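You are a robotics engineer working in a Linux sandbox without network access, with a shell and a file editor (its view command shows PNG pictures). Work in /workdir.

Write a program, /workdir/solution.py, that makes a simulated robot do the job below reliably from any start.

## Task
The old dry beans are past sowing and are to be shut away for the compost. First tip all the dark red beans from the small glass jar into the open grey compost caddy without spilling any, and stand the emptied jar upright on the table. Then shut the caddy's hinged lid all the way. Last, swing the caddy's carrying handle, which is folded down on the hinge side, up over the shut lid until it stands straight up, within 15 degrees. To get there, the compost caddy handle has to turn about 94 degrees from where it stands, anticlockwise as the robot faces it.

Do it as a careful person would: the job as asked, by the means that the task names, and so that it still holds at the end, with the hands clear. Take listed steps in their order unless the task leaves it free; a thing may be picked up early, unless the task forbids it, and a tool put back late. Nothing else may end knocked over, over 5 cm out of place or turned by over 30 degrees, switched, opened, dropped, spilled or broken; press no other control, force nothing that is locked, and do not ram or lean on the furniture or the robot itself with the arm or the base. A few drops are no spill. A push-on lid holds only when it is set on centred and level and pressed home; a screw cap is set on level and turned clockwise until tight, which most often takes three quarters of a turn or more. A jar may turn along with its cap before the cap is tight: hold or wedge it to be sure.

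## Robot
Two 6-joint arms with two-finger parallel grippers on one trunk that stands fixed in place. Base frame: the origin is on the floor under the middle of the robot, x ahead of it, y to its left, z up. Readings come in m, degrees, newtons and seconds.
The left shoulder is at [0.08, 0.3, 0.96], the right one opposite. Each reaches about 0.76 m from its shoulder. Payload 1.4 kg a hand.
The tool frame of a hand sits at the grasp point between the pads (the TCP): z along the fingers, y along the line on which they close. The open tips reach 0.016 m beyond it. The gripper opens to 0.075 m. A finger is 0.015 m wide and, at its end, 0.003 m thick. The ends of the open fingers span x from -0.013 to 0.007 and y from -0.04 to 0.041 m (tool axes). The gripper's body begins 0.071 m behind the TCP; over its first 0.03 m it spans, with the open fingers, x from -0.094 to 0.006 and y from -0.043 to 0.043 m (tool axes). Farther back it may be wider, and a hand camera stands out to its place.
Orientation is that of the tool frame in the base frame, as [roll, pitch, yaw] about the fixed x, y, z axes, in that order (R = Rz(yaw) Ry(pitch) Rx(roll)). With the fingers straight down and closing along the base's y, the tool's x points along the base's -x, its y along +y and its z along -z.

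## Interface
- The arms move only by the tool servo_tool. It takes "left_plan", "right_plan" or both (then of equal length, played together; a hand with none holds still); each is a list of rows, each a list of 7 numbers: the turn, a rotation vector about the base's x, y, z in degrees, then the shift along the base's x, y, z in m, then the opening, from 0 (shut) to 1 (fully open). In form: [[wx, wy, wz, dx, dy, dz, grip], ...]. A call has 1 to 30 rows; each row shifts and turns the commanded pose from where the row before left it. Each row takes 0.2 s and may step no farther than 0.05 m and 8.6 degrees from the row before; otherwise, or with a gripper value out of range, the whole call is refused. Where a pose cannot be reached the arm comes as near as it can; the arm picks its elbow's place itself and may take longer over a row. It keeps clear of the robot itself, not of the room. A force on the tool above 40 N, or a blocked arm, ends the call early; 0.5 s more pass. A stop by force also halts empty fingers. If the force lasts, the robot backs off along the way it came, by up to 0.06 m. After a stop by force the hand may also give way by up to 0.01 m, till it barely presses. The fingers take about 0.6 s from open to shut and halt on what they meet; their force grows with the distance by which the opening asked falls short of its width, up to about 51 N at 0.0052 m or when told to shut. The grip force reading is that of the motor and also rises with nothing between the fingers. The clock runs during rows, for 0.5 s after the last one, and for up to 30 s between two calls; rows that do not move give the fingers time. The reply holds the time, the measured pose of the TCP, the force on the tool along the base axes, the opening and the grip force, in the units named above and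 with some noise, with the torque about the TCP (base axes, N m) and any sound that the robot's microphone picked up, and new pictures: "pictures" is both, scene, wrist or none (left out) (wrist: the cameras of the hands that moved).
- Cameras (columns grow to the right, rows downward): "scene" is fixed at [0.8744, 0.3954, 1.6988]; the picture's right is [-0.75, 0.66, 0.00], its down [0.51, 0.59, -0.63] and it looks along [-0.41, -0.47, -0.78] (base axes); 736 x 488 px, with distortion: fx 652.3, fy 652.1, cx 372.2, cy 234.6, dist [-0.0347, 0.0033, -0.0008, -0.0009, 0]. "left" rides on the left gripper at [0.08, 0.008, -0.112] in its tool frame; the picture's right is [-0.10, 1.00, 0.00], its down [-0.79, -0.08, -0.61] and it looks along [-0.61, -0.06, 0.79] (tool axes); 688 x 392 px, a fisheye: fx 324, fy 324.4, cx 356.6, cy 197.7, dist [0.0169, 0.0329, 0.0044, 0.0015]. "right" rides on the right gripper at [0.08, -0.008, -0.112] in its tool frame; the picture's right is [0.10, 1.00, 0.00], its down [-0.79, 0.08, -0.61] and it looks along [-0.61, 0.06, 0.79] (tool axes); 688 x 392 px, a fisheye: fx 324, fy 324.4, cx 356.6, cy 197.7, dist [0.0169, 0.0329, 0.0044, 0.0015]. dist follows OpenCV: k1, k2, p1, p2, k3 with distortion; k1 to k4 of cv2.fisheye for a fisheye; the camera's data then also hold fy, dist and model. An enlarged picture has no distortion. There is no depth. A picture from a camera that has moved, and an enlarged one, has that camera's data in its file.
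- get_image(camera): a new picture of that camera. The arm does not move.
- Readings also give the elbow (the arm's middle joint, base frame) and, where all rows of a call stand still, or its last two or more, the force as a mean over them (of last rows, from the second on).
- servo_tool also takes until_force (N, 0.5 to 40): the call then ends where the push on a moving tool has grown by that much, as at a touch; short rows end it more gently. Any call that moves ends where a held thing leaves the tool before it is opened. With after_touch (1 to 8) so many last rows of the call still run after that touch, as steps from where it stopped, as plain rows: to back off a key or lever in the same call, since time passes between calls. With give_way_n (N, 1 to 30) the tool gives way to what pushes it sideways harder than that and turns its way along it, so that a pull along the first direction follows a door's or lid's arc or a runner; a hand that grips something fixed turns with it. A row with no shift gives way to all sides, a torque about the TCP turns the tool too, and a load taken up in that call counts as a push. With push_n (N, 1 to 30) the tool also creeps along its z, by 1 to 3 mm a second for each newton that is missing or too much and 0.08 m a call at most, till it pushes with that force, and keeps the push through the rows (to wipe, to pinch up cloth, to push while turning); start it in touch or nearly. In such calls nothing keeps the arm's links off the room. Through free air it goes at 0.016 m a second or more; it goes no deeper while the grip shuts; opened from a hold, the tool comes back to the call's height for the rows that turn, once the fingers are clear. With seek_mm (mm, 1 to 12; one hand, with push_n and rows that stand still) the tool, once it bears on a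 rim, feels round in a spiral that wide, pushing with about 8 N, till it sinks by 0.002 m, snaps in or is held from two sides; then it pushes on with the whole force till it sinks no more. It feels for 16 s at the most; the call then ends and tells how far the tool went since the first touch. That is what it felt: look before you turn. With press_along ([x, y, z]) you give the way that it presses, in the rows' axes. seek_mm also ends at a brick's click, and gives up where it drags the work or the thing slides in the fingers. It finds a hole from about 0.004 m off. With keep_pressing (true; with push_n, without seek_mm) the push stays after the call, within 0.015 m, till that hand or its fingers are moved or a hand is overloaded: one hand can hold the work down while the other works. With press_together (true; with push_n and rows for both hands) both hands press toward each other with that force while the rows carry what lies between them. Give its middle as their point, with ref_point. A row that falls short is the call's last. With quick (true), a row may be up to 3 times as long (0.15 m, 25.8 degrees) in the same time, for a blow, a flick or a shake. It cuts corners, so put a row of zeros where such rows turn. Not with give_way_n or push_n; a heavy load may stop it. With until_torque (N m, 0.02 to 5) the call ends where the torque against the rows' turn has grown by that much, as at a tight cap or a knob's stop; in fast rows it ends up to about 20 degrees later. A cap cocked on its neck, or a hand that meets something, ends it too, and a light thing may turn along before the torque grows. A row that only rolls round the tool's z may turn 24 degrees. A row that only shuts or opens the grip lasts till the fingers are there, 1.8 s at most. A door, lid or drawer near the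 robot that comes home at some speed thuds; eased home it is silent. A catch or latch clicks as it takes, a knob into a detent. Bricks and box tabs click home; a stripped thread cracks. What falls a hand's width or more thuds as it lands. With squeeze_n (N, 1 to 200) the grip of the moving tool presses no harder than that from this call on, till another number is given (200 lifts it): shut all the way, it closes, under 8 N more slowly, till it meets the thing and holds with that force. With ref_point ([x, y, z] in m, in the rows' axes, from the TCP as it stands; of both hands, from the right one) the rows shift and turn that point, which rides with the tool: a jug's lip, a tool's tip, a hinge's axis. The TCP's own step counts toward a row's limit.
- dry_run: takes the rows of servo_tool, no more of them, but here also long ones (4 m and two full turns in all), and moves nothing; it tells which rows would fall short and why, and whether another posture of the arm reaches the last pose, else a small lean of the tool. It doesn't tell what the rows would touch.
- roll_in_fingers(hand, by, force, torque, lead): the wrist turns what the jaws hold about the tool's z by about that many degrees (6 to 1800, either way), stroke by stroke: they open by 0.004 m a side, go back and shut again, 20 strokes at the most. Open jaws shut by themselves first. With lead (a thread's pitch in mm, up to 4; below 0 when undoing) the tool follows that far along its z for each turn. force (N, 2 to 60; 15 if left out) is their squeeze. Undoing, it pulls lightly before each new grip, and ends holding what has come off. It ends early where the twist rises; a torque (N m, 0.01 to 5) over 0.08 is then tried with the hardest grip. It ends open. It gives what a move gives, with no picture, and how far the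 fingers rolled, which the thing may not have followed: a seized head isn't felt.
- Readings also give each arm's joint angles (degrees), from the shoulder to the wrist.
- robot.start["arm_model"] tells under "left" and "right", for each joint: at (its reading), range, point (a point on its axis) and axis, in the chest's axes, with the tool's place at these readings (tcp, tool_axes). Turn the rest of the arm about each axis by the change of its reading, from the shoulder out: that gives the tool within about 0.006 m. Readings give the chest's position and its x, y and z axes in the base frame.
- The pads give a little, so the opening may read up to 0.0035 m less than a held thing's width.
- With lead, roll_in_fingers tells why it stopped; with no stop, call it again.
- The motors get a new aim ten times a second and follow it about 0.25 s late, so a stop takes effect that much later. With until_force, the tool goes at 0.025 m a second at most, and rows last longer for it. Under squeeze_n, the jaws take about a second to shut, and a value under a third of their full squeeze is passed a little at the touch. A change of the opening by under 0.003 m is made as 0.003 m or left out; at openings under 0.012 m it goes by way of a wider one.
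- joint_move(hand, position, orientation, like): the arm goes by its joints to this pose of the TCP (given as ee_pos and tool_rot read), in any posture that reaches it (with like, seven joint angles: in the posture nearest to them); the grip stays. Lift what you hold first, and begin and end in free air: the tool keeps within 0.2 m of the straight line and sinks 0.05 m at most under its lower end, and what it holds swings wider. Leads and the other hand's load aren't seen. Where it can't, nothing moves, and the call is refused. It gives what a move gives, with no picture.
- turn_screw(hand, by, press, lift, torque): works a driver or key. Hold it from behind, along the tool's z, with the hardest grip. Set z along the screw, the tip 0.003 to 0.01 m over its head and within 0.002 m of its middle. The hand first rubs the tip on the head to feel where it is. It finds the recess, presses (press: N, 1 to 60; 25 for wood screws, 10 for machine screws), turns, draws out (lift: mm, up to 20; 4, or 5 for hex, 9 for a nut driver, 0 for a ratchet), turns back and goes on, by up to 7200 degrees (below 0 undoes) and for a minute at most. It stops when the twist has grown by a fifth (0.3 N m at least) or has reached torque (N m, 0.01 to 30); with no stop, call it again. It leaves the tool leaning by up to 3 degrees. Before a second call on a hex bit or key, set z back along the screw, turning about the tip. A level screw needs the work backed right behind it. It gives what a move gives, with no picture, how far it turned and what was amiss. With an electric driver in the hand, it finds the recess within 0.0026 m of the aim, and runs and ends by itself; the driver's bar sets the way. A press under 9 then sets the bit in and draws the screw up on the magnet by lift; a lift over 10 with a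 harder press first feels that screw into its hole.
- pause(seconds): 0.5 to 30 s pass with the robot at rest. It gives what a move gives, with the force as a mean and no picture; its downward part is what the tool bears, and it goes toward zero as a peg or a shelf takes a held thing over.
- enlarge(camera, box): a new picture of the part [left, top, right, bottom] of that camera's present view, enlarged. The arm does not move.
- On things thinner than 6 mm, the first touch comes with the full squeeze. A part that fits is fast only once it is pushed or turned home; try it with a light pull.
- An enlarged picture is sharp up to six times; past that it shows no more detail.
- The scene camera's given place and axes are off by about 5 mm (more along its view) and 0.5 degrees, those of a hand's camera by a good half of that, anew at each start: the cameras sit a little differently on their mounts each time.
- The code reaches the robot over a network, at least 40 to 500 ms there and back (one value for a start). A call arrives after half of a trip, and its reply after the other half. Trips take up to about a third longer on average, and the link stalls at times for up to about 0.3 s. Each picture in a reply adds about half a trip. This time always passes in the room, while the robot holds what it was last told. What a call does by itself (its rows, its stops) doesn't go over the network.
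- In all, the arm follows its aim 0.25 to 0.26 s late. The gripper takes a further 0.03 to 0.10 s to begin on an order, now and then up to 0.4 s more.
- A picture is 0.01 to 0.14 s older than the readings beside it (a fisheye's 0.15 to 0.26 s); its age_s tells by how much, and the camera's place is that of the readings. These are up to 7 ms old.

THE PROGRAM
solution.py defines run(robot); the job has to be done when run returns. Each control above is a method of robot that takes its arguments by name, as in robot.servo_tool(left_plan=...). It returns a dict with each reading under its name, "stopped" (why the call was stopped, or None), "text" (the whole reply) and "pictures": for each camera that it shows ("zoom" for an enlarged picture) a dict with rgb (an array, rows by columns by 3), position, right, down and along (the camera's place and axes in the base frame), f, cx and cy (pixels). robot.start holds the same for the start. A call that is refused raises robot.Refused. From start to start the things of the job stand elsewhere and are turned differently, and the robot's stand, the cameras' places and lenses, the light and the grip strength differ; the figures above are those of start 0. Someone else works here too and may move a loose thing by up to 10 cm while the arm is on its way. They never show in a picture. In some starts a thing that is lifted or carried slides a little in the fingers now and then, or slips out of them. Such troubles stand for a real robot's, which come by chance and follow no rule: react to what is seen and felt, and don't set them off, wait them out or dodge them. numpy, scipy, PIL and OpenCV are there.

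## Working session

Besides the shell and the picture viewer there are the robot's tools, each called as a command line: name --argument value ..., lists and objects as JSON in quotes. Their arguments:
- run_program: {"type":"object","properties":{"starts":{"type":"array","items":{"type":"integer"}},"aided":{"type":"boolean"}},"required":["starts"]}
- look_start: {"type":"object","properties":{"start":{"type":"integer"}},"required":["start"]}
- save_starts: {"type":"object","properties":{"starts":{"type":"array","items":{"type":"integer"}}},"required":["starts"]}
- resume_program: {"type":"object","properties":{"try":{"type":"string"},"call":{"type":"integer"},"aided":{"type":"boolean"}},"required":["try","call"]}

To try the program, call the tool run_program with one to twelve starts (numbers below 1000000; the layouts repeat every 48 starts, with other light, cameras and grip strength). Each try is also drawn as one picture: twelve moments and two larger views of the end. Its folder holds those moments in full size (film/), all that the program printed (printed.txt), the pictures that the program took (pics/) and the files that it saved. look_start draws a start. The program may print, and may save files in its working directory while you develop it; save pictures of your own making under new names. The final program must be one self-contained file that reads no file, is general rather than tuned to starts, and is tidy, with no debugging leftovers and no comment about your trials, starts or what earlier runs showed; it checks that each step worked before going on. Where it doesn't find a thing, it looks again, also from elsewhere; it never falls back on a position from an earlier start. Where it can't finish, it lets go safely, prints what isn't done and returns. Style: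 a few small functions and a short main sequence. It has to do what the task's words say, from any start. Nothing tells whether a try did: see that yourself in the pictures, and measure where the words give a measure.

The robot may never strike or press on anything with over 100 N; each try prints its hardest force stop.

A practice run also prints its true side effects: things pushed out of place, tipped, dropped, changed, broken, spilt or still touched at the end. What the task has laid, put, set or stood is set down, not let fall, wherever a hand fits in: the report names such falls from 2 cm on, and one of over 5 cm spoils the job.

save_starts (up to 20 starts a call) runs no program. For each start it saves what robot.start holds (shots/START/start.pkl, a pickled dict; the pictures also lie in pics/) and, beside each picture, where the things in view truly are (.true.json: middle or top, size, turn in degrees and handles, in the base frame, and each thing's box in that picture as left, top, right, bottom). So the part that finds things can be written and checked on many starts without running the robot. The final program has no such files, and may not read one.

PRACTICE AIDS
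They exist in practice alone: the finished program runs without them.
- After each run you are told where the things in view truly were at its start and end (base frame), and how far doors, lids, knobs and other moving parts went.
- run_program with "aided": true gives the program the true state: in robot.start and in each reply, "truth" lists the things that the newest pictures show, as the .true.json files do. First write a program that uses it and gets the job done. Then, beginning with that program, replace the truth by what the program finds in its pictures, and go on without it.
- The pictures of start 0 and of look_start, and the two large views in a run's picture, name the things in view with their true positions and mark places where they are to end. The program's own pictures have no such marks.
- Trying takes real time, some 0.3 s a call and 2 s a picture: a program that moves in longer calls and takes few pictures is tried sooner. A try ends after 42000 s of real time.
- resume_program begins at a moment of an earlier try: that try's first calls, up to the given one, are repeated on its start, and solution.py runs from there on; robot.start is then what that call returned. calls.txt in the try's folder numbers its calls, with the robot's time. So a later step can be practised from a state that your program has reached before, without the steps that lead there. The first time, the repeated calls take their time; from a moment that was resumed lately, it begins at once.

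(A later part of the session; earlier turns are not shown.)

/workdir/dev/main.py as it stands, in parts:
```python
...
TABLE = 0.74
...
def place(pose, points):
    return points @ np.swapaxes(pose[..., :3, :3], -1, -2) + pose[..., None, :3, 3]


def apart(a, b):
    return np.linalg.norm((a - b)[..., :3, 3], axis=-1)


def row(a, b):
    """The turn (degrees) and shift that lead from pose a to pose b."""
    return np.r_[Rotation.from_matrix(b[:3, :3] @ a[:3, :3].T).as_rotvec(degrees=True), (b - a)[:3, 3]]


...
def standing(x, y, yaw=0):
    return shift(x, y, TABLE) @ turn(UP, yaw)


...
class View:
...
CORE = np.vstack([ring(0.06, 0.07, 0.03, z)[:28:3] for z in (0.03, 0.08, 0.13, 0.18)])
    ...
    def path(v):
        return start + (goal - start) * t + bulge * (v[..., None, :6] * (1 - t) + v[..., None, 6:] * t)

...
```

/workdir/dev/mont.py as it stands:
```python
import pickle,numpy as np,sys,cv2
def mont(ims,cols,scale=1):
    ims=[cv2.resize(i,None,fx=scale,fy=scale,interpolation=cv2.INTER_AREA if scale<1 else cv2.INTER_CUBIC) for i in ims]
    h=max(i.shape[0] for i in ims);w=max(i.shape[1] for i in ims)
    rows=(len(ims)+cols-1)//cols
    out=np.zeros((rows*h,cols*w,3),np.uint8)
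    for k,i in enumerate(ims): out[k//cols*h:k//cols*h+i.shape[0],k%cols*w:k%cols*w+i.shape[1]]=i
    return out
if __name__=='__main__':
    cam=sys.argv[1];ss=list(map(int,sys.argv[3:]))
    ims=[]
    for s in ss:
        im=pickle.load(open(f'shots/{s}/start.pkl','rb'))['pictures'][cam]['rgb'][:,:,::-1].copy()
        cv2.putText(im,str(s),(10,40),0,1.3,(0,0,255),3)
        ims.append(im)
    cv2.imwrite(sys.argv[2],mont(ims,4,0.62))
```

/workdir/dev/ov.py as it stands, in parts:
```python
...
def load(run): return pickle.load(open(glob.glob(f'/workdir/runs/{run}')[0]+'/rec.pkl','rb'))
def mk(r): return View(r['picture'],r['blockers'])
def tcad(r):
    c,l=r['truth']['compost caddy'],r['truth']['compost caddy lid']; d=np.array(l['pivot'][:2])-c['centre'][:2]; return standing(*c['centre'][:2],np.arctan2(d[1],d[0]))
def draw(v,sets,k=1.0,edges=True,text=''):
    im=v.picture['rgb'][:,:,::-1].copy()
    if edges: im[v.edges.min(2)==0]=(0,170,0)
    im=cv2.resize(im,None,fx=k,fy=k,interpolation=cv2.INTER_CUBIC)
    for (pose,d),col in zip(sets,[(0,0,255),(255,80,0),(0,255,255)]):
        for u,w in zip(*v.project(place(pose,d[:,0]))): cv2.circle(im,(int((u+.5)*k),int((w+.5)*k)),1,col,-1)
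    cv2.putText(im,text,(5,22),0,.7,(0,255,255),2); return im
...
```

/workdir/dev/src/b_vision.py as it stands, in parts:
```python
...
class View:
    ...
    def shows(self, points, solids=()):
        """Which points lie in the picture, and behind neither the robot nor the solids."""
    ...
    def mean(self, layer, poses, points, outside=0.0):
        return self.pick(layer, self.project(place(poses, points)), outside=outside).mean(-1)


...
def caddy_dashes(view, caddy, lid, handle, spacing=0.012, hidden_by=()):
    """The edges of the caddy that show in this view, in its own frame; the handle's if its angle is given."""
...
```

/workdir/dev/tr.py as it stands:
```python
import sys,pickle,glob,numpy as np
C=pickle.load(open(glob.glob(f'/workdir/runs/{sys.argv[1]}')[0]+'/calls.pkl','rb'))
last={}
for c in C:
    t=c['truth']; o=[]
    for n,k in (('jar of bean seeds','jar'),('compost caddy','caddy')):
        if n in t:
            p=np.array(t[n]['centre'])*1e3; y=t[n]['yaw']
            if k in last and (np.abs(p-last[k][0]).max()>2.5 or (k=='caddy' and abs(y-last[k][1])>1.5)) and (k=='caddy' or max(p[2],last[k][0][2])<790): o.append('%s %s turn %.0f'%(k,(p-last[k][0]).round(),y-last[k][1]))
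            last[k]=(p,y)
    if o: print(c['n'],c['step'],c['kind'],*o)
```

View /tmp/v.png

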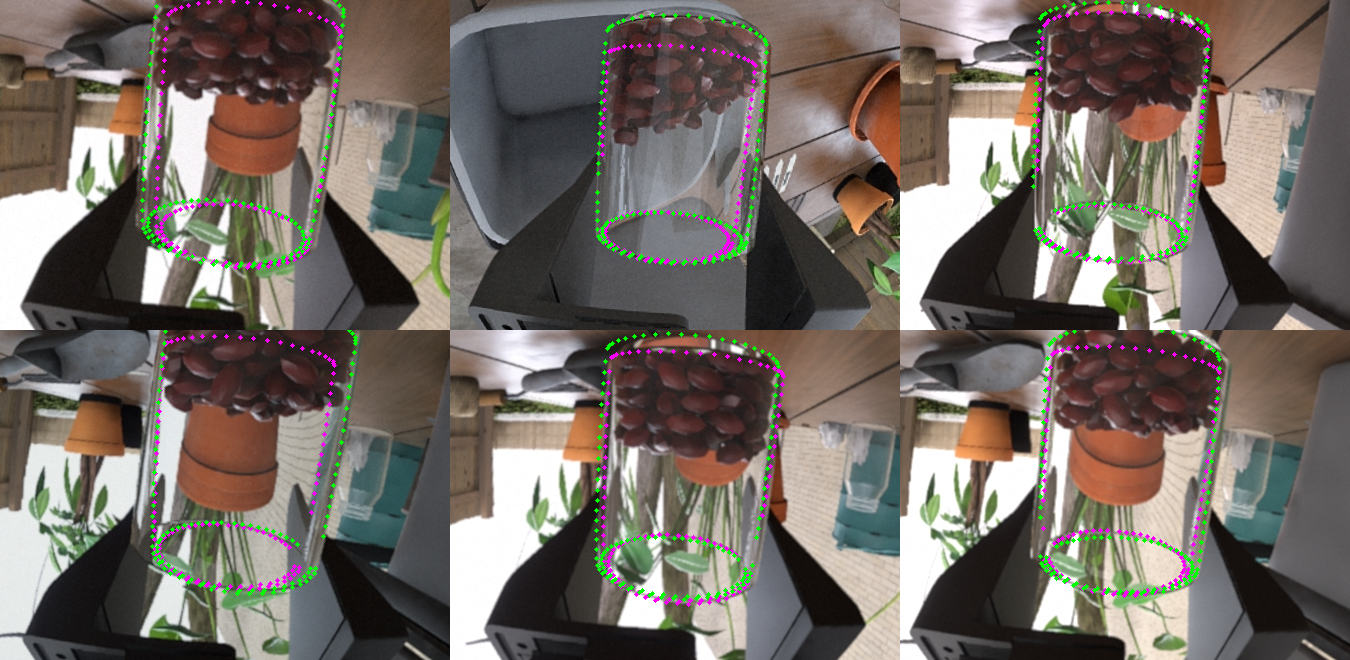

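run_program --starts '[311,312,313,314,315,316,317,318,319,320,321,322]' --aided true

```text
start 311: the program ran to its end; ended at 228 s after 94 calls; force stops 0; side effects: none; picture: runs/041_start311/film.png
truly, at the start (base frame, m): jar of bean seeds middle [0.724, -0.266, 0.783], turned -73.0 degrees; compost caddy middle [0.533, -0.003, 0.834], turned 29.0 degrees; patio table top [0.682, 0.138, 0.74], turned -45.0 degrees; compost caddy lid middle [0.471, 0.111, 1.019], turned to 108.0 degrees (shut 0.0, open 108.0); compost caddy handle middle [0.489, 0.079, 0.893], turned to -94.0 degrees (shut -94.0, open 94.0); garden trowel middle [0.612, 0.393, 0.755], turned -37.0 degrees; watering can middle [0.297, 0.566, 0.846], turned 135.0 degrees; sponge middle [0.117, 0.421, 0.756]; leaf stalk middle [0.615, 0.575, 1.02], turned to -0.0 degrees (shut 0.0, open 60.0); elephant ear plant middle [0.743, 0.488, 0.898], turned -45.0 degrees; grey clay pot middle [0.742, 0.488, 0.812], turned -45.0 degrees
truly, at the end (base frame, m): jar of bean seeds middle [0.728, -0.263, 0.783], turned -72.0 degrees; compost caddy middle [0.534, -0.003, 0.834], turned 29.0 degrees; patio table top [0.682, 0.138, 0.74], turned -45.0 degrees; compost caddy lid middle [0.535, -0.004, 0.935], turned to -0.0 degrees (shut 0.0, open 108.0); compost caddy handle middle [0.536, -0.006, 0.994], turned to 2.3 degrees (shut -94.0, open 94.0); watering can middle [0.297, 0.566, 0.846], turned 135.0 degrees; sponge middle [0.117, 0.421, 0.756]; leaf stalk middle [0.615, 0.575, 1.02], turned to -0.0 degrees (shut 0.0, open 60.0)
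truly, parts that move: compost caddy lid turns from 0 (shut) to 108 (open) degrees: 108 at the start, -0 to 108 on the way, -0 at the end; compost caddy handle turns from -94 (shut) to 94 (open) degrees: -94 at the start, -94 to 2.3 on the way, 2.3 at the end; leaf stalk turns from 0 (shut) to 60 (open) degrees: -0 at the start, -0 to -0 on the way, -0 at the end

start 312: the program ran to its end; ended at 289 s after 126 calls; force stops 0; side effects: none; picture: runs/041_start312/film.png
truly, at the start (base frame, m): jar of bean seeds middle [0.769, -0.033, 0.783], turned 61.0 degrees; compost caddy middle [0.474, 0.1, 0.834], turned -31.0 degrees; patio table top [0.718, 0.173, 0.74], turned -45.0 degrees; compost caddy lid middle [0.541, 0.211, 1.019], turned to 108.0 degrees (shut 0.0, open 108.0); compost caddy handle middle [0.523, 0.18, 0.893], turned to -94.0 degrees (shut -94.0, open 94.0); sponge middle [0.152, 0.456, 0.756]; watering can middle [0.332, 0.601, 0.846], turned 135.0 degrees; garden trowel middle [0.647, 0.428, 0.755], turned -37.0 degrees
truly, at the end (base frame, m): jar of bean seeds middle [0.724, -0.034, 0.783], turned 55.0 degrees; compost caddy middle [0.474, 0.099, 0.834], turned -31.0 degrees; patio table top [0.718, 0.173, 0.74], turned -45.0 degrees; compost caddy lid middle [0.474, 0.099, 0.935], turned to -0.0 degrees (shut 0.0, open 108.0); compost caddy handle middle [0.475, 0.099, 0.994], turned to 0.0 degrees (shut -94.0, open 94.0); watering can middle [0.332, 0.601, 0.846], turned 135.0 degrees; sponge middle [0.152, 0.456, 0.756]
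truly, parts that move: compost caddy lid turns from 0 (shut) to 108 (open) degrees: 108 at the start, -0 to 108 on the way, -0 at the end; compost caddy handle turns from -94 (shut) to 94 (open) degrees: -94 at the start, -94 to -0 on the way, 0 at the end; leaf stalk turns from 0 (shut) to 60 (open) degrees: -0 at the start, -0 to -0 on the way, -0 at the end; leaf stalk turns from 0 (shut) to 60 (open) degrees: 0 at the start, 0 to 0 on the way, 0 at the end; leaf stalk turns from 0 (shut) to 60 (open) degrees: -0 at the start, -0 to -0 on the way, -0 at the end; leaf stalk turns from 0 (shut) to 60 (open) degrees: -0 at the start, -0 to -0 on the way, -0 at the end

start 313: the program ran to its end; ended at 393 s after 143 calls; force stops 0; side effects: none; picture: runs/041_start313/film.png
truly, at the start (base frame, m): jar of bean seeds middle [0.605, -0.033, 0.783], turned -177.0 degrees; compost caddy middle [0.402, 0.169, 0.834], turned -14.0 degrees; patio table top [0.647, 0.173, 0.74], turned -45.0 degrees; compost caddy lid middle [0.434, 0.295, 1.019], turned to 108.0 degrees (shut 0.0, open 108.0); compost caddy handle middle [0.425, 0.26, 0.893], turned to -94.0 degrees (shut -94.0, open 94.0); garden trowel middle [0.577, 0.428, 0.755], turned -37.0 degrees; watering can middle [0.262, 0.601, 0.846], turned 135.0 degrees; leaf stalk middle [0.579, 0.61, 1.02], turned to -0.0 degrees (shut 0.0, open 60.0); elephant ear plant middle [0.707, 0.523, 0.898], turned -45.0 degrees; grey clay pot middle [0.707, 0.524, 0.812], turned -45.0 degrees; elephant ear bulb middle [0.373, 0.788, 0.789], turned 115.0 degrees
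truly, at the end (base frame, m): jar of bean seeds middle [0.606, -0.032, 0.783], turned -179.0 degrees; compost caddy middle [0.403, 0.167, 0.834], turned -15.0 degrees; patio table top [0.647, 0.173, 0.74], turned -45.0 degrees; compost caddy lid middle [0.402, 0.166, 0.935], turned to -0.0 degrees (shut 0.0, open 108.0); compost caddy handle middle [0.402, 0.162, 0.994], turned to 2.8 degrees (shut -94.0, open 94.0); watering can middle [0.262, 0.601, 0.846], turned 135.0 degrees; leaf stalk middle [0.579, 0.61, 1.02], turned to -0.0 degrees (shut 0.0, open 60.0)
truly, parts that move: compost caddy lid turns from 0 (shut) to 108 (open) degrees: 108 at the start, -0 to 108 on the way, -0 at the end; compost caddy handle turns from -94 (shut) to 94 (open) degrees: -94 at the start, -94 to 2.8 on the way, 2.8 at the end; leaf stalk turns from 0 (shut) to 60 (open) degrees: -0 at the start, -0 to -0 on the way, -0 at the end; leaf stalk turns from 0 (shut) to 60 (open) degrees: -0 at the start, -0 to -0 on the way, -0 at the end; leaf stalk turns from 0 (shut) to 60 (open) degrees: -0 at the start, -0 to -0 on the way, -0 at the end; leaf stalk turns from 0 (shut) to 60 (open) degrees: 0 at the start, 0 to 0 on the way, 0 at the end
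press_lid: the caddy has moved
press_lid: the caddy has moved
raise_handle: the handle doesn't stand straight up
raise_handle: the caddy doesn't stand where the hand expects it
raise_handle: the caddy doesn't stand where the hand expects it
raise_handle: the caddy doesn't stand where the hand expects it
raise_handle: the caddy doesn't stand where the hand expects it
raise_handle: the caddy doesn't stand where the hand expects it
Not done: standing the handle straight up

start 314: the program ran to its end; ended at 254 s after 97 calls; force stops 0; side effects: none; picture: runs/041_start314/film.png
truly, at the start (base frame, m): jar of bean seeds middle [0.597, -0.179, 0.783], turned 57.0 degrees; compost caddy middle [0.613, 0.094, 0.834], turned 67.0 degrees; compost caddy lid middle [0.493, 0.145, 1.019], turned to 108.0 degrees (shut 0.0, open 108.0); compost caddy handle middle [0.527, 0.131, 0.893], turned to -94.0 degrees (shut -94.0, open 94.0); sponge middle [0.63, 0.565, 0.756]; green mixing tub middle [0.66, -0.6, 0.776], turned -90.0 degrees
truly, at the end (base frame, m): jar of bean seeds middle [0.603, -0.182, 0.783], turned 53.0 degrees; compost caddy middle [0.613, 0.094, 0.834], turned 67.0 degrees; compost caddy lid middle [0.614, 0.094, 0.935], turned to -0.0 degrees (shut 0.0, open 108.0); compost caddy handle middle [0.614, 0.094, 0.994], turned to 0.6 degrees (shut -94.0, open 94.0)
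truly, parts that move: compost caddy lid turns from 0 (shut) to 108 (open) degrees: 108 at the start, -0 to 108 on the way, -0 at the end; compost caddy handle turns from -94 (shut) to 94 (open) degrees: -94 at the start, -94 to 0.6 on the way, 0.6 at the end

start 315: the program ran to its end; ended at 246 s after 95 calls; force stops 0; side effects: none; picture: runs/041_start315/film.png
truly, at the start (base frame, m): jar of bean seeds middle [0.704, -0.107, 0.783], turned -9.0 degrees; compost caddy middle [0.617, 0.137, 0.834], turned 69.0 degrees; patio table top [0.83, 0.065, 0.74], turned -90.0 degrees; compost caddy lid middle [0.496, 0.184, 1.019], turned to 108.0 degrees (shut 0.0, open 108.0); compost caddy handle middle [0.53, 0.171, 0.893], turned to -94.0 degrees (shut -94.0, open 94.0); green mixing tub middle [0.66, -0.5, 0.776], turned -90.0 degrees
truly, at the end (base frame, m): jar of bean seeds middle [0.705, -0.103, 0.783], turned -10.0 degrees; compost caddy middle [0.617, 0.137, 0.834], turned 69.0 degrees; compost caddy lid middle [0.618, 0.137, 0.935], turned to -0.0 degrees (shut 0.0, open 108.0); compost caddy handle middle [0.617, 0.137, 0.994], turned to -0.3 degrees (shut -94.0, open 94.0)
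truly, parts that move: compost caddy lid turns from 0 (shut) to 108 (open) degrees: 108 at the start, -0 to 108 on the way, -0 at the end; compost caddy handle turns from -94 (shut) to 94 (open) degrees: -94 at the start, -94 to -0.3 on the way, -0.3 at the end

start 316: the program ran to its end; ended at 235 s after 95 calls; force stops 0; side effects: none; picture: runs/041_start316/film.png
truly, at the start (base frame, m): jar of bean seeds middle [0.664, -0.152, 0.783], turned 171.0 degrees; compost caddy middle [0.488, -0.02, 0.834], turned -107.0 degrees; patio table top [0.682, 0.138, 0.74], turned -45.0 degrees; compost caddy lid middle [0.613, -0.059, 1.019], turned to 108.0 degrees (shut 0.0, open 108.0); compost caddy handle middle [0.578, -0.048, 0.893], turned to -94.0 degrees (shut -94.0, open 94.0); garden trowel middle [0.612, 0.393, 0.755], turned -37.0 degrees; watering can middle [0.297, 0.566, 0.846], turned 135.0 degrees; sponge middle [0.117, 0.421, 0.756]; leaf stalk middle [0.615, 0.575, 1.02], turned to -0.0 degrees (shut 0.0, open 60.0); elephant ear plant middle [0.743, 0.488, 0.898], turned -45.0 degrees; grey clay pot middle [0.742, 0.488, 0.812], turned -45.0 degrees
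truly, at the end (base frame, m): jar of bean seeds middle [0.664, -0.152, 0.783], turned 173.0 degrees; compost caddy middle [0.488, -0.02, 0.834], turned -107.0 degrees; patio table top [0.682, 0.138, 0.74], turned -45.0 degrees; compost caddy lid middle [0.487, -0.02, 0.935], turned to -0.0 degrees (shut 0.0, open 108.0); compost caddy handle middle [0.488, -0.021, 0.994], turned to 0.0 degrees (shut -94.0, open 94.0); watering can middle [0.297, 0.566, 0.846], turned 135.0 degrees; sponge middle [0.117, 0.421, 0.756]; leaf stalk middle [0.615, 0.575, 1.02], turned to -0.0 degrees (shut 0.0, open 60.0)
truly, parts that move: compost caddy lid turns from 0 (shut) to 108 (open) degrees: 108 at the start, -0 to 108 on the way, -0 at the end; compost caddy handle turns from -94 (shut) to 94 (open) degrees: -94 at the start, -94 to -0 on the way, 0 at the end; leaf stalk turns from 0 (shut) to 60 (open) degrees: -0 at the start, -0 to -0 on the way, -0 at the end

start 317: the program ran to its end; ended at 283 s after 119 calls; force stops 0; side effects: none; picture: runs/041_start317/film.png
truly, at the start (base frame, m): jar of bean seeds middle [0.769, -0.043, 0.783], turned 29.0 degrees; compost caddy middle [0.579, 0.087, 0.834], turned -53.0 degrees; patio table top [0.682, 0.209, 0.74], turned -45.0 degrees; compost caddy lid middle [0.683, 0.165, 1.019], turned to 108.0 degrees (shut 0.0, open 108.0); compost caddy handle middle [0.654, 0.143, 0.893], turned to -94.0 degrees (shut -94.0, open 94.0); garden trowel middle [0.612, 0.464, 0.755], turned -37.0 degrees; sponge middle [0.117, 0.491, 0.756]; watering can middle [0.297, 0.636, 0.846], turned 135.0 degrees; leaf stalk middle [0.615, 0.646, 1.02], turned to -0.0 degrees (shut 0.0, open 60.0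); elephant ear plant middle [0.743, 0.558, 0.898], turned -45.0 degrees; grey clay pot middle [0.742, 0.559, 0.812], turned -45.0 degrees
truly, at the end (base frame, m): jar of bean seeds middle [0.722, -0.069, 0.783], turned 19.0 degrees; compost caddy middle [0.58, 0.086, 0.834], turned -53.0 degrees; patio table top [0.682, 0.209, 0.74], turned -45.0 degrees; compost caddy lid middle [0.579, 0.085, 0.935], turned to -0.0 degrees (shut 0.0, open 108.0); compost caddy handle middle [0.578, 0.084, 0.994], turned to 1.4 degrees (shut -94.0, open 94.0); watering can middle [0.297, 0.636, 0.846], turned 135.0 degrees; sponge middle [0.117, 0.491, 0.756]; leaf stalk middle [0.615, 0.646, 1.02], turned to -0.0 degrees (shut 0.0, open 60.0)
truly, parts that move: compost caddy lid turns from 0 (shut) to 108 (open) degrees: 108 at the start, -0 to 108 on the way, -0 at the end; compost caddy handle turns from -94 (shut) to 94 (open) degrees: -94 at the start, -94 to 1.4 on the way, 1.4 at the end; leaf stalk turns from 0 (shut) to 60 (open) degrees: -0 at the start, -0 to -0 on the way, -0 at the end; leaf stalk turns from 0 (shut) to 60 (open) degrees: -0 at the start, -0 to -0 on the way, -0 at the end; leaf stalk turns from 0 (shut) to 60 (open) degrees: 0 at the start, 0 to 0 on the way, 0 at the end; leaf stalk turns from 0 (shut) to 60 (open) degrees: -0 at the start, -0 to -0 on the way, -0 at the end; leaf stalk turns from 0 (shut) to 60 (open) degrees: 0 at the start, 0 to 0 on the way, 0 at the end; leaf stalk turns from 0 (shut) to 60 (open) degrees: -0 at the start, -0 to -0 on the way, -0 at the end

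start 318: the program ran to its end; ended at 289 s after 127 calls; force stops 0; side effects: none; picture: runs/041_start318/film.png
truly, at the start (base frame, m): jar of bean seeds middle [0.691, -0.211, 0.783], turned -98.0 degrees; compost caddy middle [0.586, 0.103, 0.834], turned 135.0 degrees; patio table top [0.682, 0.138, 0.74], turned -45.0 degrees; compost caddy lid middle [0.494, 0.01, 1.019], turned to 108.0 degrees (shut 0.0, open 108.0); compost caddy handle middle [0.52, 0.037, 0.893], turned to -94.0 degrees (shut -94.0, open 94.0); garden trowel middle [0.612, 0.393, 0.755], turned -37.0 degrees; watering can middle [0.297, 0.566, 0.846], turned 135.0 degrees; sponge middle [0.117, 0.421, 0.756]; leaf stalk middle [0.615, 0.575, 1.02], turned to -0.0 degrees (shut 0.0, open 60.0); elephant ear plant middle [0.743, 0.488, 0.898], turned -45.0 degrees; grey clay pot middle [0.742, 0.488, 0.812], turned -45.0 degrees
truly, at the end (base frame, m): jar of bean seeds middle [0.695, -0.209, 0.783], turned -92.0 degrees; compost caddy middle [0.602, 0.105, 0.834], turned 132.0 degrees; patio table top [0.682, 0.138, 0.74], turned -45.0 degrees; compost caddy lid middle [0.603, 0.106, 0.935], turned to -0.0 degrees (shut 0.0, open 108.0); compost caddy handle middle [0.606, 0.108, 0.994], turned to 2.9 degrees (shut -94.0, open 94.0); sponge middle [0.117, 0.421, 0.756]
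truly, parts that move: compost caddy lid turns from 0 (shut) to 108 (open) degrees: 108 at the start, -0 to 108 on the way, -0 at the end; compost caddy handle turns from -94 (shut) to 94 (open) degrees: -94 at the start, -94 to 2.9 on the way, 2.9 at the end; leaf stalk turns from 0 (shut) to 60 (open) degrees: -0 at the start, -0 to -0 on the way, -0 at the end; leaf stalk turns from 0 (shut) to 60 (open) degrees: -0 at the start, -0 to -0 on the way, -0 at the end; leaf stalk turns from 0 (shut) to 60 (open) degrees: 0 at the start, 0 to 0 on the way, 0 at the end; leaf stalk turns from 0 (shut) to 60 (open) degrees: -0 at the start, -0 to -0 on the way, -0 at the end
empty_jar: the right arm stopped in row 7 (right hand): the held thing left the tool; the commanded pose is no

start 319: the program ran to its end; ended at 250 s after 103 calls; force stops 0; side effects: none; picture: runs/041_start319/film.png
truly, at the start (base frame, m): jar of bean seeds middle [0.708, -0.094, 0.783], turned 35.0 degrees; compost caddy middle [0.44, 0.059, 0.834], turned -113.0 degrees; patio table top [0.647, 0.173, 0.74], turned -45.0 degrees; compost caddy lid middle [0.56, 0.009, 1.019], turned to 108.0 degrees (shut 0.0, open 108.0); compost caddy handle middle [0.526, 0.023, 0.893], turned to -94.0 degrees (shut -94.0, open 94.0); garden trowel middle [0.577, 0.428, 0.755], turned -37.0 degrees; watering can middle [0.262, 0.601, 0.846], turned 135.0 degrees; leaf stalk middle [0.579, 0.61, 1.02], turned to -0.0 degrees (shut 0.0, open 60.0); elephant ear plant middle [0.707, 0.523, 0.898], turned -45.0 degrees; grey clay pot middle [0.707, 0.524, 0.812], turned -45.0 degrees
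truly, at the end (base frame, m): jar of bean seeds middle [0.72, -0.089, 0.783], turned 32.0 degrees; compost caddy middle [0.439, 0.06, 0.834], turned -113.0 degrees; patio table top [0.647, 0.173, 0.74], turned -45.0 degrees; compost caddy lid middle [0.438, 0.06, 0.935], turned to -0.0 degrees (shut 0.0, open 108.0); compost caddy handle middle [0.441, 0.059, 0.994], turned to -0.9 degrees (shut -94.0, open 94.0); watering can middle [0.262, 0.601, 0.846], turned 135.0 degrees; leaf stalk middle [0.579, 0.61, 1.02], turned to -0.0 degrees (shut 0.0, open 60.0)
truly, parts that move: compost caddy lid turns from 0 (shut) to 108 (open) degrees: 108 at the start, -0 to 108 on the way, -0 at the end; compost caddy handle turns from -94 (shut) to 94 (open) degrees: -94 at the start, -94 to -0.9 on the way, -0.9 at the end; leaf stalk turns from 0 (shut) to 60 (open) degrees: -0 at the start, -0 to -0 on the way, -0 at the end

start 320: the program ran to its end; ended at 294 s after 117 calls; force stops 0; side effects: none; picture: runs/041_start320/film.png
truly, at the start (base frame, m): jar of bean seeds middle [0.657, -0.105, 0.783], turned 100.0 degrees; compost caddy middle [0.612, 0.125, 0.834], turned 45.0 degrees; patio table top [0.83, 0.065, 0.74], turned -90.0 degrees; compost caddy lid middle [0.521, 0.218, 1.019], turned to 108.0 degrees (shut 0.0, open 108.0); compost caddy handle middle [0.546, 0.192, 0.893], turned to -94.0 degrees (shut -94.0, open 94.0); green mixing tub middle [0.66, -0.5, 0.776], turned -90.0 degrees; sponge middle [0.63, 0.665, 0.756]
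truly, at the end (base frame, m): jar of bean seeds middle [0.647, -0.097, 0.783], turned 97.0 degrees; compost caddy middle [0.612, 0.125, 0.834], turned 45.0 degrees; patio table top [0.83, 0.065, 0.74], turned -90.0 degrees; compost caddy lid middle [0.613, 0.124, 0.935], turned to -0.0 degrees (shut 0.0, open 108.0); compost caddy handle middle [0.608, 0.129, 0.994], turned to -3.7 degrees (shut -94.0, open 94.0)
truly, parts that move: compost caddy lid turns from 0 (shut) to 108 (open) degrees: 108 at the start, 0 to 108 on the way, -0 at the end; compost caddy handle turns from -94 (shut) to 94 (open) degrees: -94 at the start, -94 to -3.7 on the way, -3.7 at the end
empty_jar: the right arm stopped in row 5 (right hand): the held thing left the tool; the commanded pose is no

start 321: the program ran to its end; ended at 254 s after 94 calls; force stops 0; side effects: none; picture: runs/041_start321/film.png
truly, at the start (base frame, m): jar of bean seeds middle [0.771, -0.177, 0.783], turned 18.0 degrees; compost caddy middle [0.437, 0.164, 0.834], turned -148.0 degrees; patio table top [0.718, 0.173, 0.74], turned -45.0 degrees; compost caddy lid middle [0.507, 0.054, 1.019], turned to 108.0 degrees (shut 0.0, open 108.0); compost caddy handle middle [0.487, 0.085, 0.893], turned to -94.0 degrees (shut -94.0, open 94.0); sponge middle [0.152, 0.456, 0.756]; watering can middle [0.332, 0.601, 0.846], turned 135.0 degrees; garden trowel middle [0.647, 0.428, 0.755], turned -37.0 degrees
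truly, at the end (base frame, m): jar of bean seeds middle [0.748, -0.174, 0.783], turned 13.0 degrees; compost caddy middle [0.445, 0.171, 0.834], turned -142.0 degrees; patio table top [0.718, 0.173, 0.74], turned -45.0 degrees; compost caddy lid middle [0.445, 0.172, 0.935], turned to -0.0 degrees (shut 0.0, open 108.0); compost caddy handle middle [0.442, 0.176, 0.994], turned to 3.8 degrees (shut -94.0, open 94.0); watering can middle [0.332, 0.601, 0.846], turned 135.0 degrees; sponge middle [0.152, 0.456, 0.756]
truly, parts that move: compost caddy lid turns from 0 (shut) to 108 (open) degrees: 108 at the start, -0 to 108 on the way, -0 at the end; compost caddy handle turns from -94 (shut) to 94 (open) degrees: -94 at the start, -94 to 3.8 on the way, 3.8 at the end
nudge_lid: the lid hasn't come down

start 322: the program ran to its end; ended at 270 s after 125 calls; force stops 0; side effects: none; picture: runs/041_start322/film.png
truly, at the start (base frame, m): jar of bean seeds middle [0.804, -0.152, 0.783], turned 52.0 degrees; compost caddy middle [0.483, -0.003, 0.834], turned -147.0 degrees; compost caddy lid middle [0.555, -0.112, 1.019], turned to 108.0 degrees (shut 0.0, open 108.0); compost caddy handle middle [0.534, -0.082, 0.893], turned to -94.0 degrees (shut -94.0, open 94.0); garden trowel middle [0.612, 0.393, 0.755], turned -37.0 degrees; watering can middle [0.297, 0.566, 0.846], turned 135.0 degrees; leaf stalk middle [0.615, 0.575, 1.02], turned to -0.0 degrees (shut 0.0, open 60.0); elephant ear plant middle [0.743, 0.488, 0.898], turned -45.0 degrees; grey clay pot middle [0.742, 0.488, 0.812], turned -45.0 degrees
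truly, at the end (base frame, m): jar of bean seeds middle [0.756, -0.15, 0.783], turned 57.0 degrees; compost caddy middle [0.483, -0.003, 0.834], turned -146.0 degrees; compost caddy lid middle [0.483, -0.002, 0.935], turned to -0.0 degrees (shut 0.0, open 108.0); compost caddy handle middle [0.482, -0.001, 0.994], turned to 1.3 degrees (shut -94.0, open 94.0); watering can middle [0.297, 0.566, 0.846], turned 135.0 degrees; leaf stalk middle [0.615, 0.575, 1.02], turned to -0.0 degrees (shut 0.0, open 60.0)
truly, parts that move: compost caddy lid turns from 0 (shut) to 108 (open) degrees: 108 at the start, -0 to 108 on the way, -0 at the end; compost caddy handle turns from -94 (shut) to 94 (open) degrees: -94 at the start, -94 to 1.3 on the way, 1.3 at the end; leaf stalk turns from 0 (shut) to 60 (open) degrees: -0 at the start, -0 to -0 on the way, -0 at the end
empty_jar: the right arm stopped in row 6 (right hand): the held thing left the tool; the commanded pose is no
```

```bash
cd /workdir/dev; cp -r src src_041; python sm.py 041; grep -A75 "== nudge_lid" ../runs/041_start313/log.txt | cut -c1-200
```

```text
## 311 (L23) jar1.02 cad0.81 held0.89 pitch ['23', '23', '23'] empty ['0.55'] rest ['[0 0] 0'] beans ['0'] pour ['1.3'] settle max 15 handle [('1.5', '2.3')]
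## 312 (L24) jar0.90 cad0.88 held1.11 pitch ['23', '21', '20'] empty ['0.53'] rest ['[-48   0] -0', '[0 0] -0'] beans ['0'] pour ['0.4'] settle max 20 handle [('0.0', '0.0')]
    moved: 25 empty_jar jar [-8 -3 5] turn 0; 32 empty_jar jar [ 4 1 -1] turn 0
## 313 (L25) jar0.99 cad0.89 held1.10 pitch ['26', '30', '32'] empty ['0.57'] rest ['[0 0] 0'] beans ['0'] pour ['0.4'] settle max 10 handle [('-94.0', '2.8')]
    HITCH press_lid the caddy has moved
    HITCH press_lid the caddy has moved
    HITCH raise_handle the handle doesn't stand straight up
    HITCH raise_handle the caddy doesn't stand where the hand expects it
    HITCH raise_handle the caddy doesn't stand where the hand expects it
    HITCH raise_handle the caddy doesn't stand where the hand expects it
    HITCH raise_handle the caddy doesn't stand where the hand expects it
    HITCH raise_handle the caddy doesn't stand where the hand expects it
## 314 (L26) jar0.99 cad0.86 held0.89 pitch ['19', '18', '19'] empty ['0.69'] rest ['[0 0] -0'] beans ['0'] pour ['2.5'] settle max 5 handle [('1.5', '0.6')]
    moved: 46 empty_jar jar [4 1 0] turn 0
## 315 (L27) jar0.99 cad0.88 held0.90 pitch ['19', '21', '18'] empty ['0.72'] rest ['[0 0] -0'] beans ['0'] pour ['3.5'] settle max 5 handle [('0.0', '-0.3')]
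## 316 (L28) jar1.10 cad0.83 held0.87 pitch ['21', '24', '21'] empty ['0.76'] rest ['[1 0] -1'] beans ['0'] pour ['0.4'] settle max 4 handle [('0.0', '0.0')]
## 317 (L29) jar0.89 cad0.89 held1.11 pitch ['18', '19', '18'] empty ['0.64'] rest ['[-42 -32] -0', '[0 0] 0'] beans ['0'] pour ['1.2'] settle max 25 handle [('1.5', '1.4')]
    moved: 22 empty_jar jar [-7 -1 3] turn 0; 73 empty_jar jar [-5 -2 0] turn -10
## 318 (L30) jar0.97 cad0.67 held0.86 pitch ['21', '22', '19', '19'] empty ['0.57'] rest ['[0 0] -0'] beans ['0'] pour ['4.3', '4.6'] settle max 25 handle [('3.0', '2.9')]
    HITCH empty_jar the right arm stopped in row 7 (right hand): the held thing left the tool; the commanded pose is now the measured one
    moved: 91 press_lid caddy [3 0 0] turn -2; 112 raise_handle caddy [7 4 0] turn -1; 113 raise_handle caddy [ 5 -1 0] turn -1
## 319 (L31) jar0.84 cad0.75 held0.84 pitch ['20', '18', '19'] empty ['0.41'] rest ['[1 0] -0'] beans ['0'] pour ['0.8'] settle max 21 handle [('1.5', '-0.9')]
## 320 (L32) jar0.92 cad0.85 held0.80 pitch ['17', '17', '32'] empty ['0.68'] rest ['[0 0] -0'] beans ['0'] pour ['4.1'] settle max 13 handle [('-3.0', '-3.7')]
    HITCH empty_jar the right arm stopped in row 5 (right hand): the held thing left the tool; the commanded pose is now the measured one
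## 321 (L33) jar0.80 cad0.78 held0.79 pitch ['25', '25', '30'] empty ['0.52'] rest ['[-1  0] 0'] beans ['0'] pour ['1.0'] settle max 6 handle [('4.5', '3.8')]
    HITCH nudge_lid the lid hasn't come down
    moved: 23 empty_jar jar [-4 -1 5] turn 0; 82 raise_handle caddy [8 7 0] turn 5
## 322 (L34) jar0.92 cad0.84 held0.99 pitch ['24', '23', '23'] empty ['0.59'] rest ['[-52  -4] 4', '[-1  0] -0'] beans ['0'] pour ['1.3'] settle max 19 handle [('1.5', '1.3')]
    HITCH set_down the right arm stopped in row 6 (right hand): the held thing left the tool; the commanded pose is now the measured one
    HITCH empty_jar the right arm stopped in row 6 (right hand): the held thing left the tool; the commanded pose is now the measured one
    moved: 25 empty_jar jar [-8 -1 1] turn 0; 48 empty_jar jar [-4 0 5] turn 0
124.5 == nudge_lid call 49
124.5 update 51 ['caddy'] missing [] caddy [-6 -1  0  0] jar [0 2 0] scores [0.55]
124.5 plan_nudge left 0.7
124.5 plan_nudge right 32.5
124.5 route right gap 68 table 163 1.1s
136.1 grip left 0 -> 0.0
136.1 route left gap 30 table 236 0.5s
142.9 update 56 ['caddy'] missing [] caddy [-6 -2  0  0] jar [0 2 0] scores [0.55]
147.3 == press_lid call 58
147.3 update 59 ['caddy'] missing [] caddy [ 288 -445    0   59] jar [0 2 0] scores [0.44, 0.45, 0.44, 0.43, 0.21, 0.35, 0.45]
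147.3 plan_press left 5399.5
147.3 plan_press right 6.2
147.3 route left gap 68 table 253 0.4s
160.4 grip right 0 -> 0.0
160.4 route right gap 38 table 224 0.4s
166.3 update 64 ['caddy'] missing [] caddy [ 304 -430    0   59] jar [0 2 0] scores [0.52]
166.3 HITCH press_lid the caddy has moved
166.3 PRINT press_lid: the caddy has moved
166.3 == press_lid call 64
166.3 update 65 ['caddy'] missing [] caddy [ 312 -429    0   59] jar [0 2 0] scores [0.53]
166.3 plan_press left 6071.2
166.3 plan_press right 6.8
168.6 grip right 0 -> 0.0
168.6 route right gap 38 table 214 1.1s
170.9 update 68 ['caddy'] missing [] caddy [-4  0  0  0] jar [0 2 0] scores [0.38, 0.41, 0.29, 0.37, 0.25, 0.25, 0.24]
170.9 HITCH press_lid the caddy has moved
170.9 PRINT press_lid: the caddy has moved
170.9 == press_lid call 68
170.9 update 69 ['caddy'] missing [] caddy [-4 -1  0 -1] jar [0 2 0] scores [0.43, 0.42, 0.43, 0.43, 0.2, 0.35, 0.24]
170.9 plan_press left 3.0
170.9 plan_press right 4.0
170.9 route right gap 68 table 214 0.5s
183.5 grip left 0 -> 0.0
183.5 route left gap 39 table 241 0.4s
189.6 update 74 ['caddy'] missing [] caddy [-5 -4  0 -2] jar [0 2 0] scores [0.43, 0.42, 0.42, 0.43, 0.22, 0.42, 0.17]
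195.2    ! 76 ['heard: click']
197.2 == raise_handle call 77
197.2 route left gap 49 table 251 0.5s
204.2 update 80 ['caddy'] missing [] caddy [-6 -4  0 -2] jar [0 2 0] scores [0.46]
204.2 plan_swing left 4.8
204.2 plan_swing right 23.6
211.0 grip left 0.038 -> 0.0381
211.0 route left gap 66 table 253 0.4s
217.1 update 83 ['caddy'] missing [] caddy [-6 -5  0 -2] jar [0 2 0] scores [0.48]
217.1 sight_caddy 84 turn [-5.  1. -0.] 0.89
217.1    lined_up [  2 -19   5] err [ -3 -23   5  -2]
217.1 route left gap 8 table 158 0.6s
222.8 sight_caddy 86 turn [ 1. -1.  0.] 1.00
222.8    lined_up [14  3  3] err [ 8 -1  3 -2]
225.8    settle [-3  2  1] -> [1 1 1] 1 [-0.3  0.3 -0.4 -0.4  0.1  0. ]
225.8 sight_caddy 89 turn [-0.  0. -0.] 1.00
225.8    lined_up [14  4  3] err [ 8 -1  3 -2]
230.0 grip left 0.028 -> 0.029
237.7    settle [0 2 1] -> [0 2 1] 0 [0. 0. 0. 0. 0. 0.]
237.7 update 95 ['caddy'] missing [] caddy [-9 -4  0  1] jar [0 2 0] scores [0.41, 0.43, 0.42, 0.42, 0.37, 0.42, 0.17]
237.7 handle -94.0 - true 2.8 lid -0.0
241.6 grip left 0.038 -> 0.0381
243.8 route left gap 68 table 253 1.0s
250.0 update 101 ['caddy'] missing [] caddy [ 287 -443    0   59] jar [0 2 0] scores [0.42, 0.42, 0.43, 0.4, 0.19, 0.45, 0.37]
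250.0 handle -94.0 - true 2.8 lid -0.0
250.0 HITCH raise_handle the handle doesn't stand straight up
250.0 PRINT raise_handle: the handle doesn't stand straight up
250.0 == raise_handle call 102
250.0 update 103 ['caddy'] missing [] caddy [ 287 -443    0   59] jar [0 2 0] scores [0.45]
250.0 plan_swing left 6970.2
250.0 plan_swing right 1.0
259.8 grip right 0.038 -> 0.0381
259.8 route right gap 68 table 175 0.5s
268.6 update 107 ['caddy'] missing [] caddy [ 287 -443    0   59] jar [0 2 0] scores [0.44, 0.45, 0.41, 0.22, 0.21, 0.23, 0.17]
268.6 HITCH raise_handle the caddy doesn't stand where the hand expects it
268.6 PRINT raise_handle: the caddy doesn't stand where the hand expects it
268.6 == raise_handle call 108
268.6 route right gap 68 table 175 0.5s
281.9 update 112 ['caddy'] missing [] caddy [ 287 -443    0   59] jar [0 2 0] scores [0.45]
281.9 plan_swing left 6970.0
281.9 plan_swing right 0.9
```

```bash
cd /workdir/dev; cat > /tmp/v.py <<'E'
from ov import *
R=load('041_start313'); ims=[]
for r in R:
    if r['camera']=='scene' and r['n'] in (59,68,95,96,101):
        v=mk(r); t=tcad(r); best=max(r['fits'],key=lambda f:f[2])[1] if r['fits'] else t
        ims.append(cv2.resize(draw(v,[(best,caddy_dashes(v,best,0,None)),(t,caddy_dashes(v,t,0,None))],1,text=str(r['n'])),(736,488)))
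        if r['n']==59: ims.append(v.picture['rgb'][...,::-1].copy())
cv2.imwrite('/tmp/v.png',mont(ims,2))
E
cp /tmp/v.py vv.py; python vv.py
```

```text
(no output)
```

View /tmp/v.png

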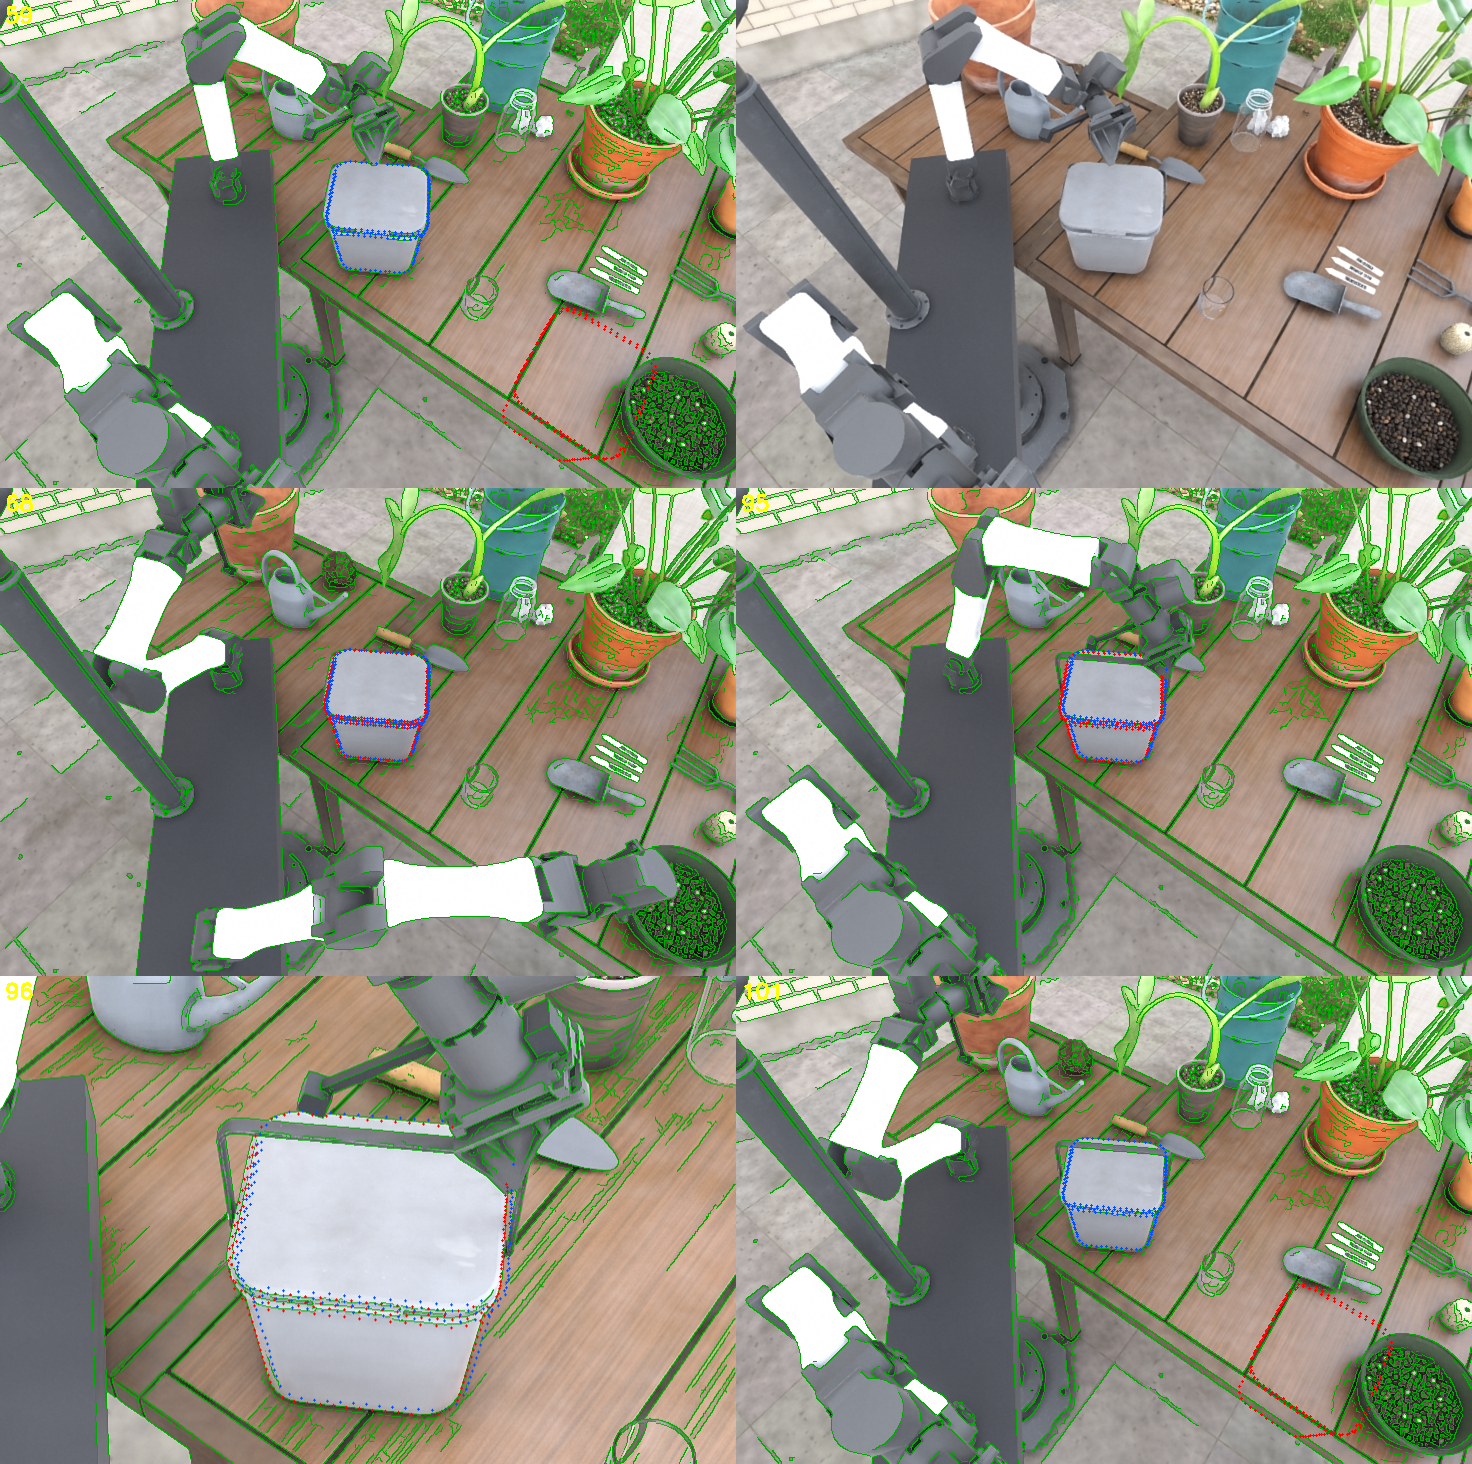

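```bash
cd /workdir/dev; cat > cs.py <<'E'
"""true and false caddy candidates in recorded scene views"""
from ov import *
import os
part=int(sys.argv[1]); out=[]
ds=sorted(glob.glob('/workdir/runs/03[2-9]_start*')+glob.glob('/workdir/runs/04*_start*'))
for i,d in enumerate(ds):
    if i%2!=part or not os.path.exists(d+'/rec.pkl'): continue
    R=[r for r in pickle.load(open(d+'/rec.pkl','rb')) if r['camera']=='scene' and r['fits'] and r['picture'].get('dist') and 'compost caddy' in r['truth']]
    for r in R:
        v=mk(r); t=tcad(r); lid=r['truth']['compost caddy lid']['now']
        for g,p,sc in r['fits']:
            if apart(p,standing(*r['truth']['jar of bean seeds']['centre'][:2]))<.05 and apart(p,t)>.1: continue
            if abs(p[2,3]-TABLE)>1e-6: continue
            core=CORE[v.shows(place(p,CORE))]
            out.append((d[14:],r['n'],r['step'],lid,float(r['lid']),apart(p,t),row(t,p)[2],sc,v.mean(v.grey,p,core) if len(core) else np.nan,len(core)))
pickle.dump(out,open(f'/tmp/cs{part}.pkl','wb'))
E
export OMP_NUM_THREADS=1; (python cs.py 0 & python cs.py 1; wait); python - <<'E'
import pickle,numpy as np
np.set_printoptions(precision=2,suppress=True,linewidth=200)
o=pickle.load(open('/tmp/cs0.pkl','rb'))+pickle.load(open('/tmp/cs1.pkl','rb'))
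a=np.array([r[3:] for r in o],float)
for nm,sel in(('open',(a[:,0]>90)&(a[:,1]>1)),('shut',(a[:,0]<10)&(a[:,1]==0))):
    tr=sel&(a[:,2]<.04)&(abs(a[:,3])<6); fa=sel&(a[:,2]>.08)
    for n2,s in(('true',tr),('false',fa)):
        print(nm,n2,s.sum()); print(np.nanpercentile(a[s][:,4:],[0,1,5,50,95,99,100],axis=0).T)
for r in o:
    if r[5]>.08 and r[7]>.38: print(r[:3],np.array(r[3:]))
E
```

```text
Traceback (most recent call last):
  File "/workdir/dev/cs.py", line 8, in <module>
    R=[r for r in pickle.load(open(d+'/rec.pkl','rb')) if r['camera']=='scene' and r['fits'] and r['picture'].get('dist') and 'compost caddy' in r['truth']]
                                                                                                 ~~~~~~~~~~~~~~~~^^^^^^^^
ValueError: The truth value of an array with more than one element is ambiguous. Use a.any() or a.all()
Traceback (most recent call last):
  File "/workdir/dev/cs.py", line 8, in <module>
    R=[r for r in pickle.load(open(d+'/rec.pkl','rb')) if r['camera']=='scene' and r['fits'] and r['picture'].get('dist') and 'compost caddy' in r['truth']]
                                                                                                 ~~~~~~~~~~~~~~~~^^^^^^^^
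ValueError: The truth value of an array with more than one element is ambiguous. Use a.any() or a.all()
Traceback (most recent call last):
  File "<stdin>", line 3, in <module>
FileNotFoundError: [Errno 2] No such file or directory: '/tmp/cs0.pkl'
```

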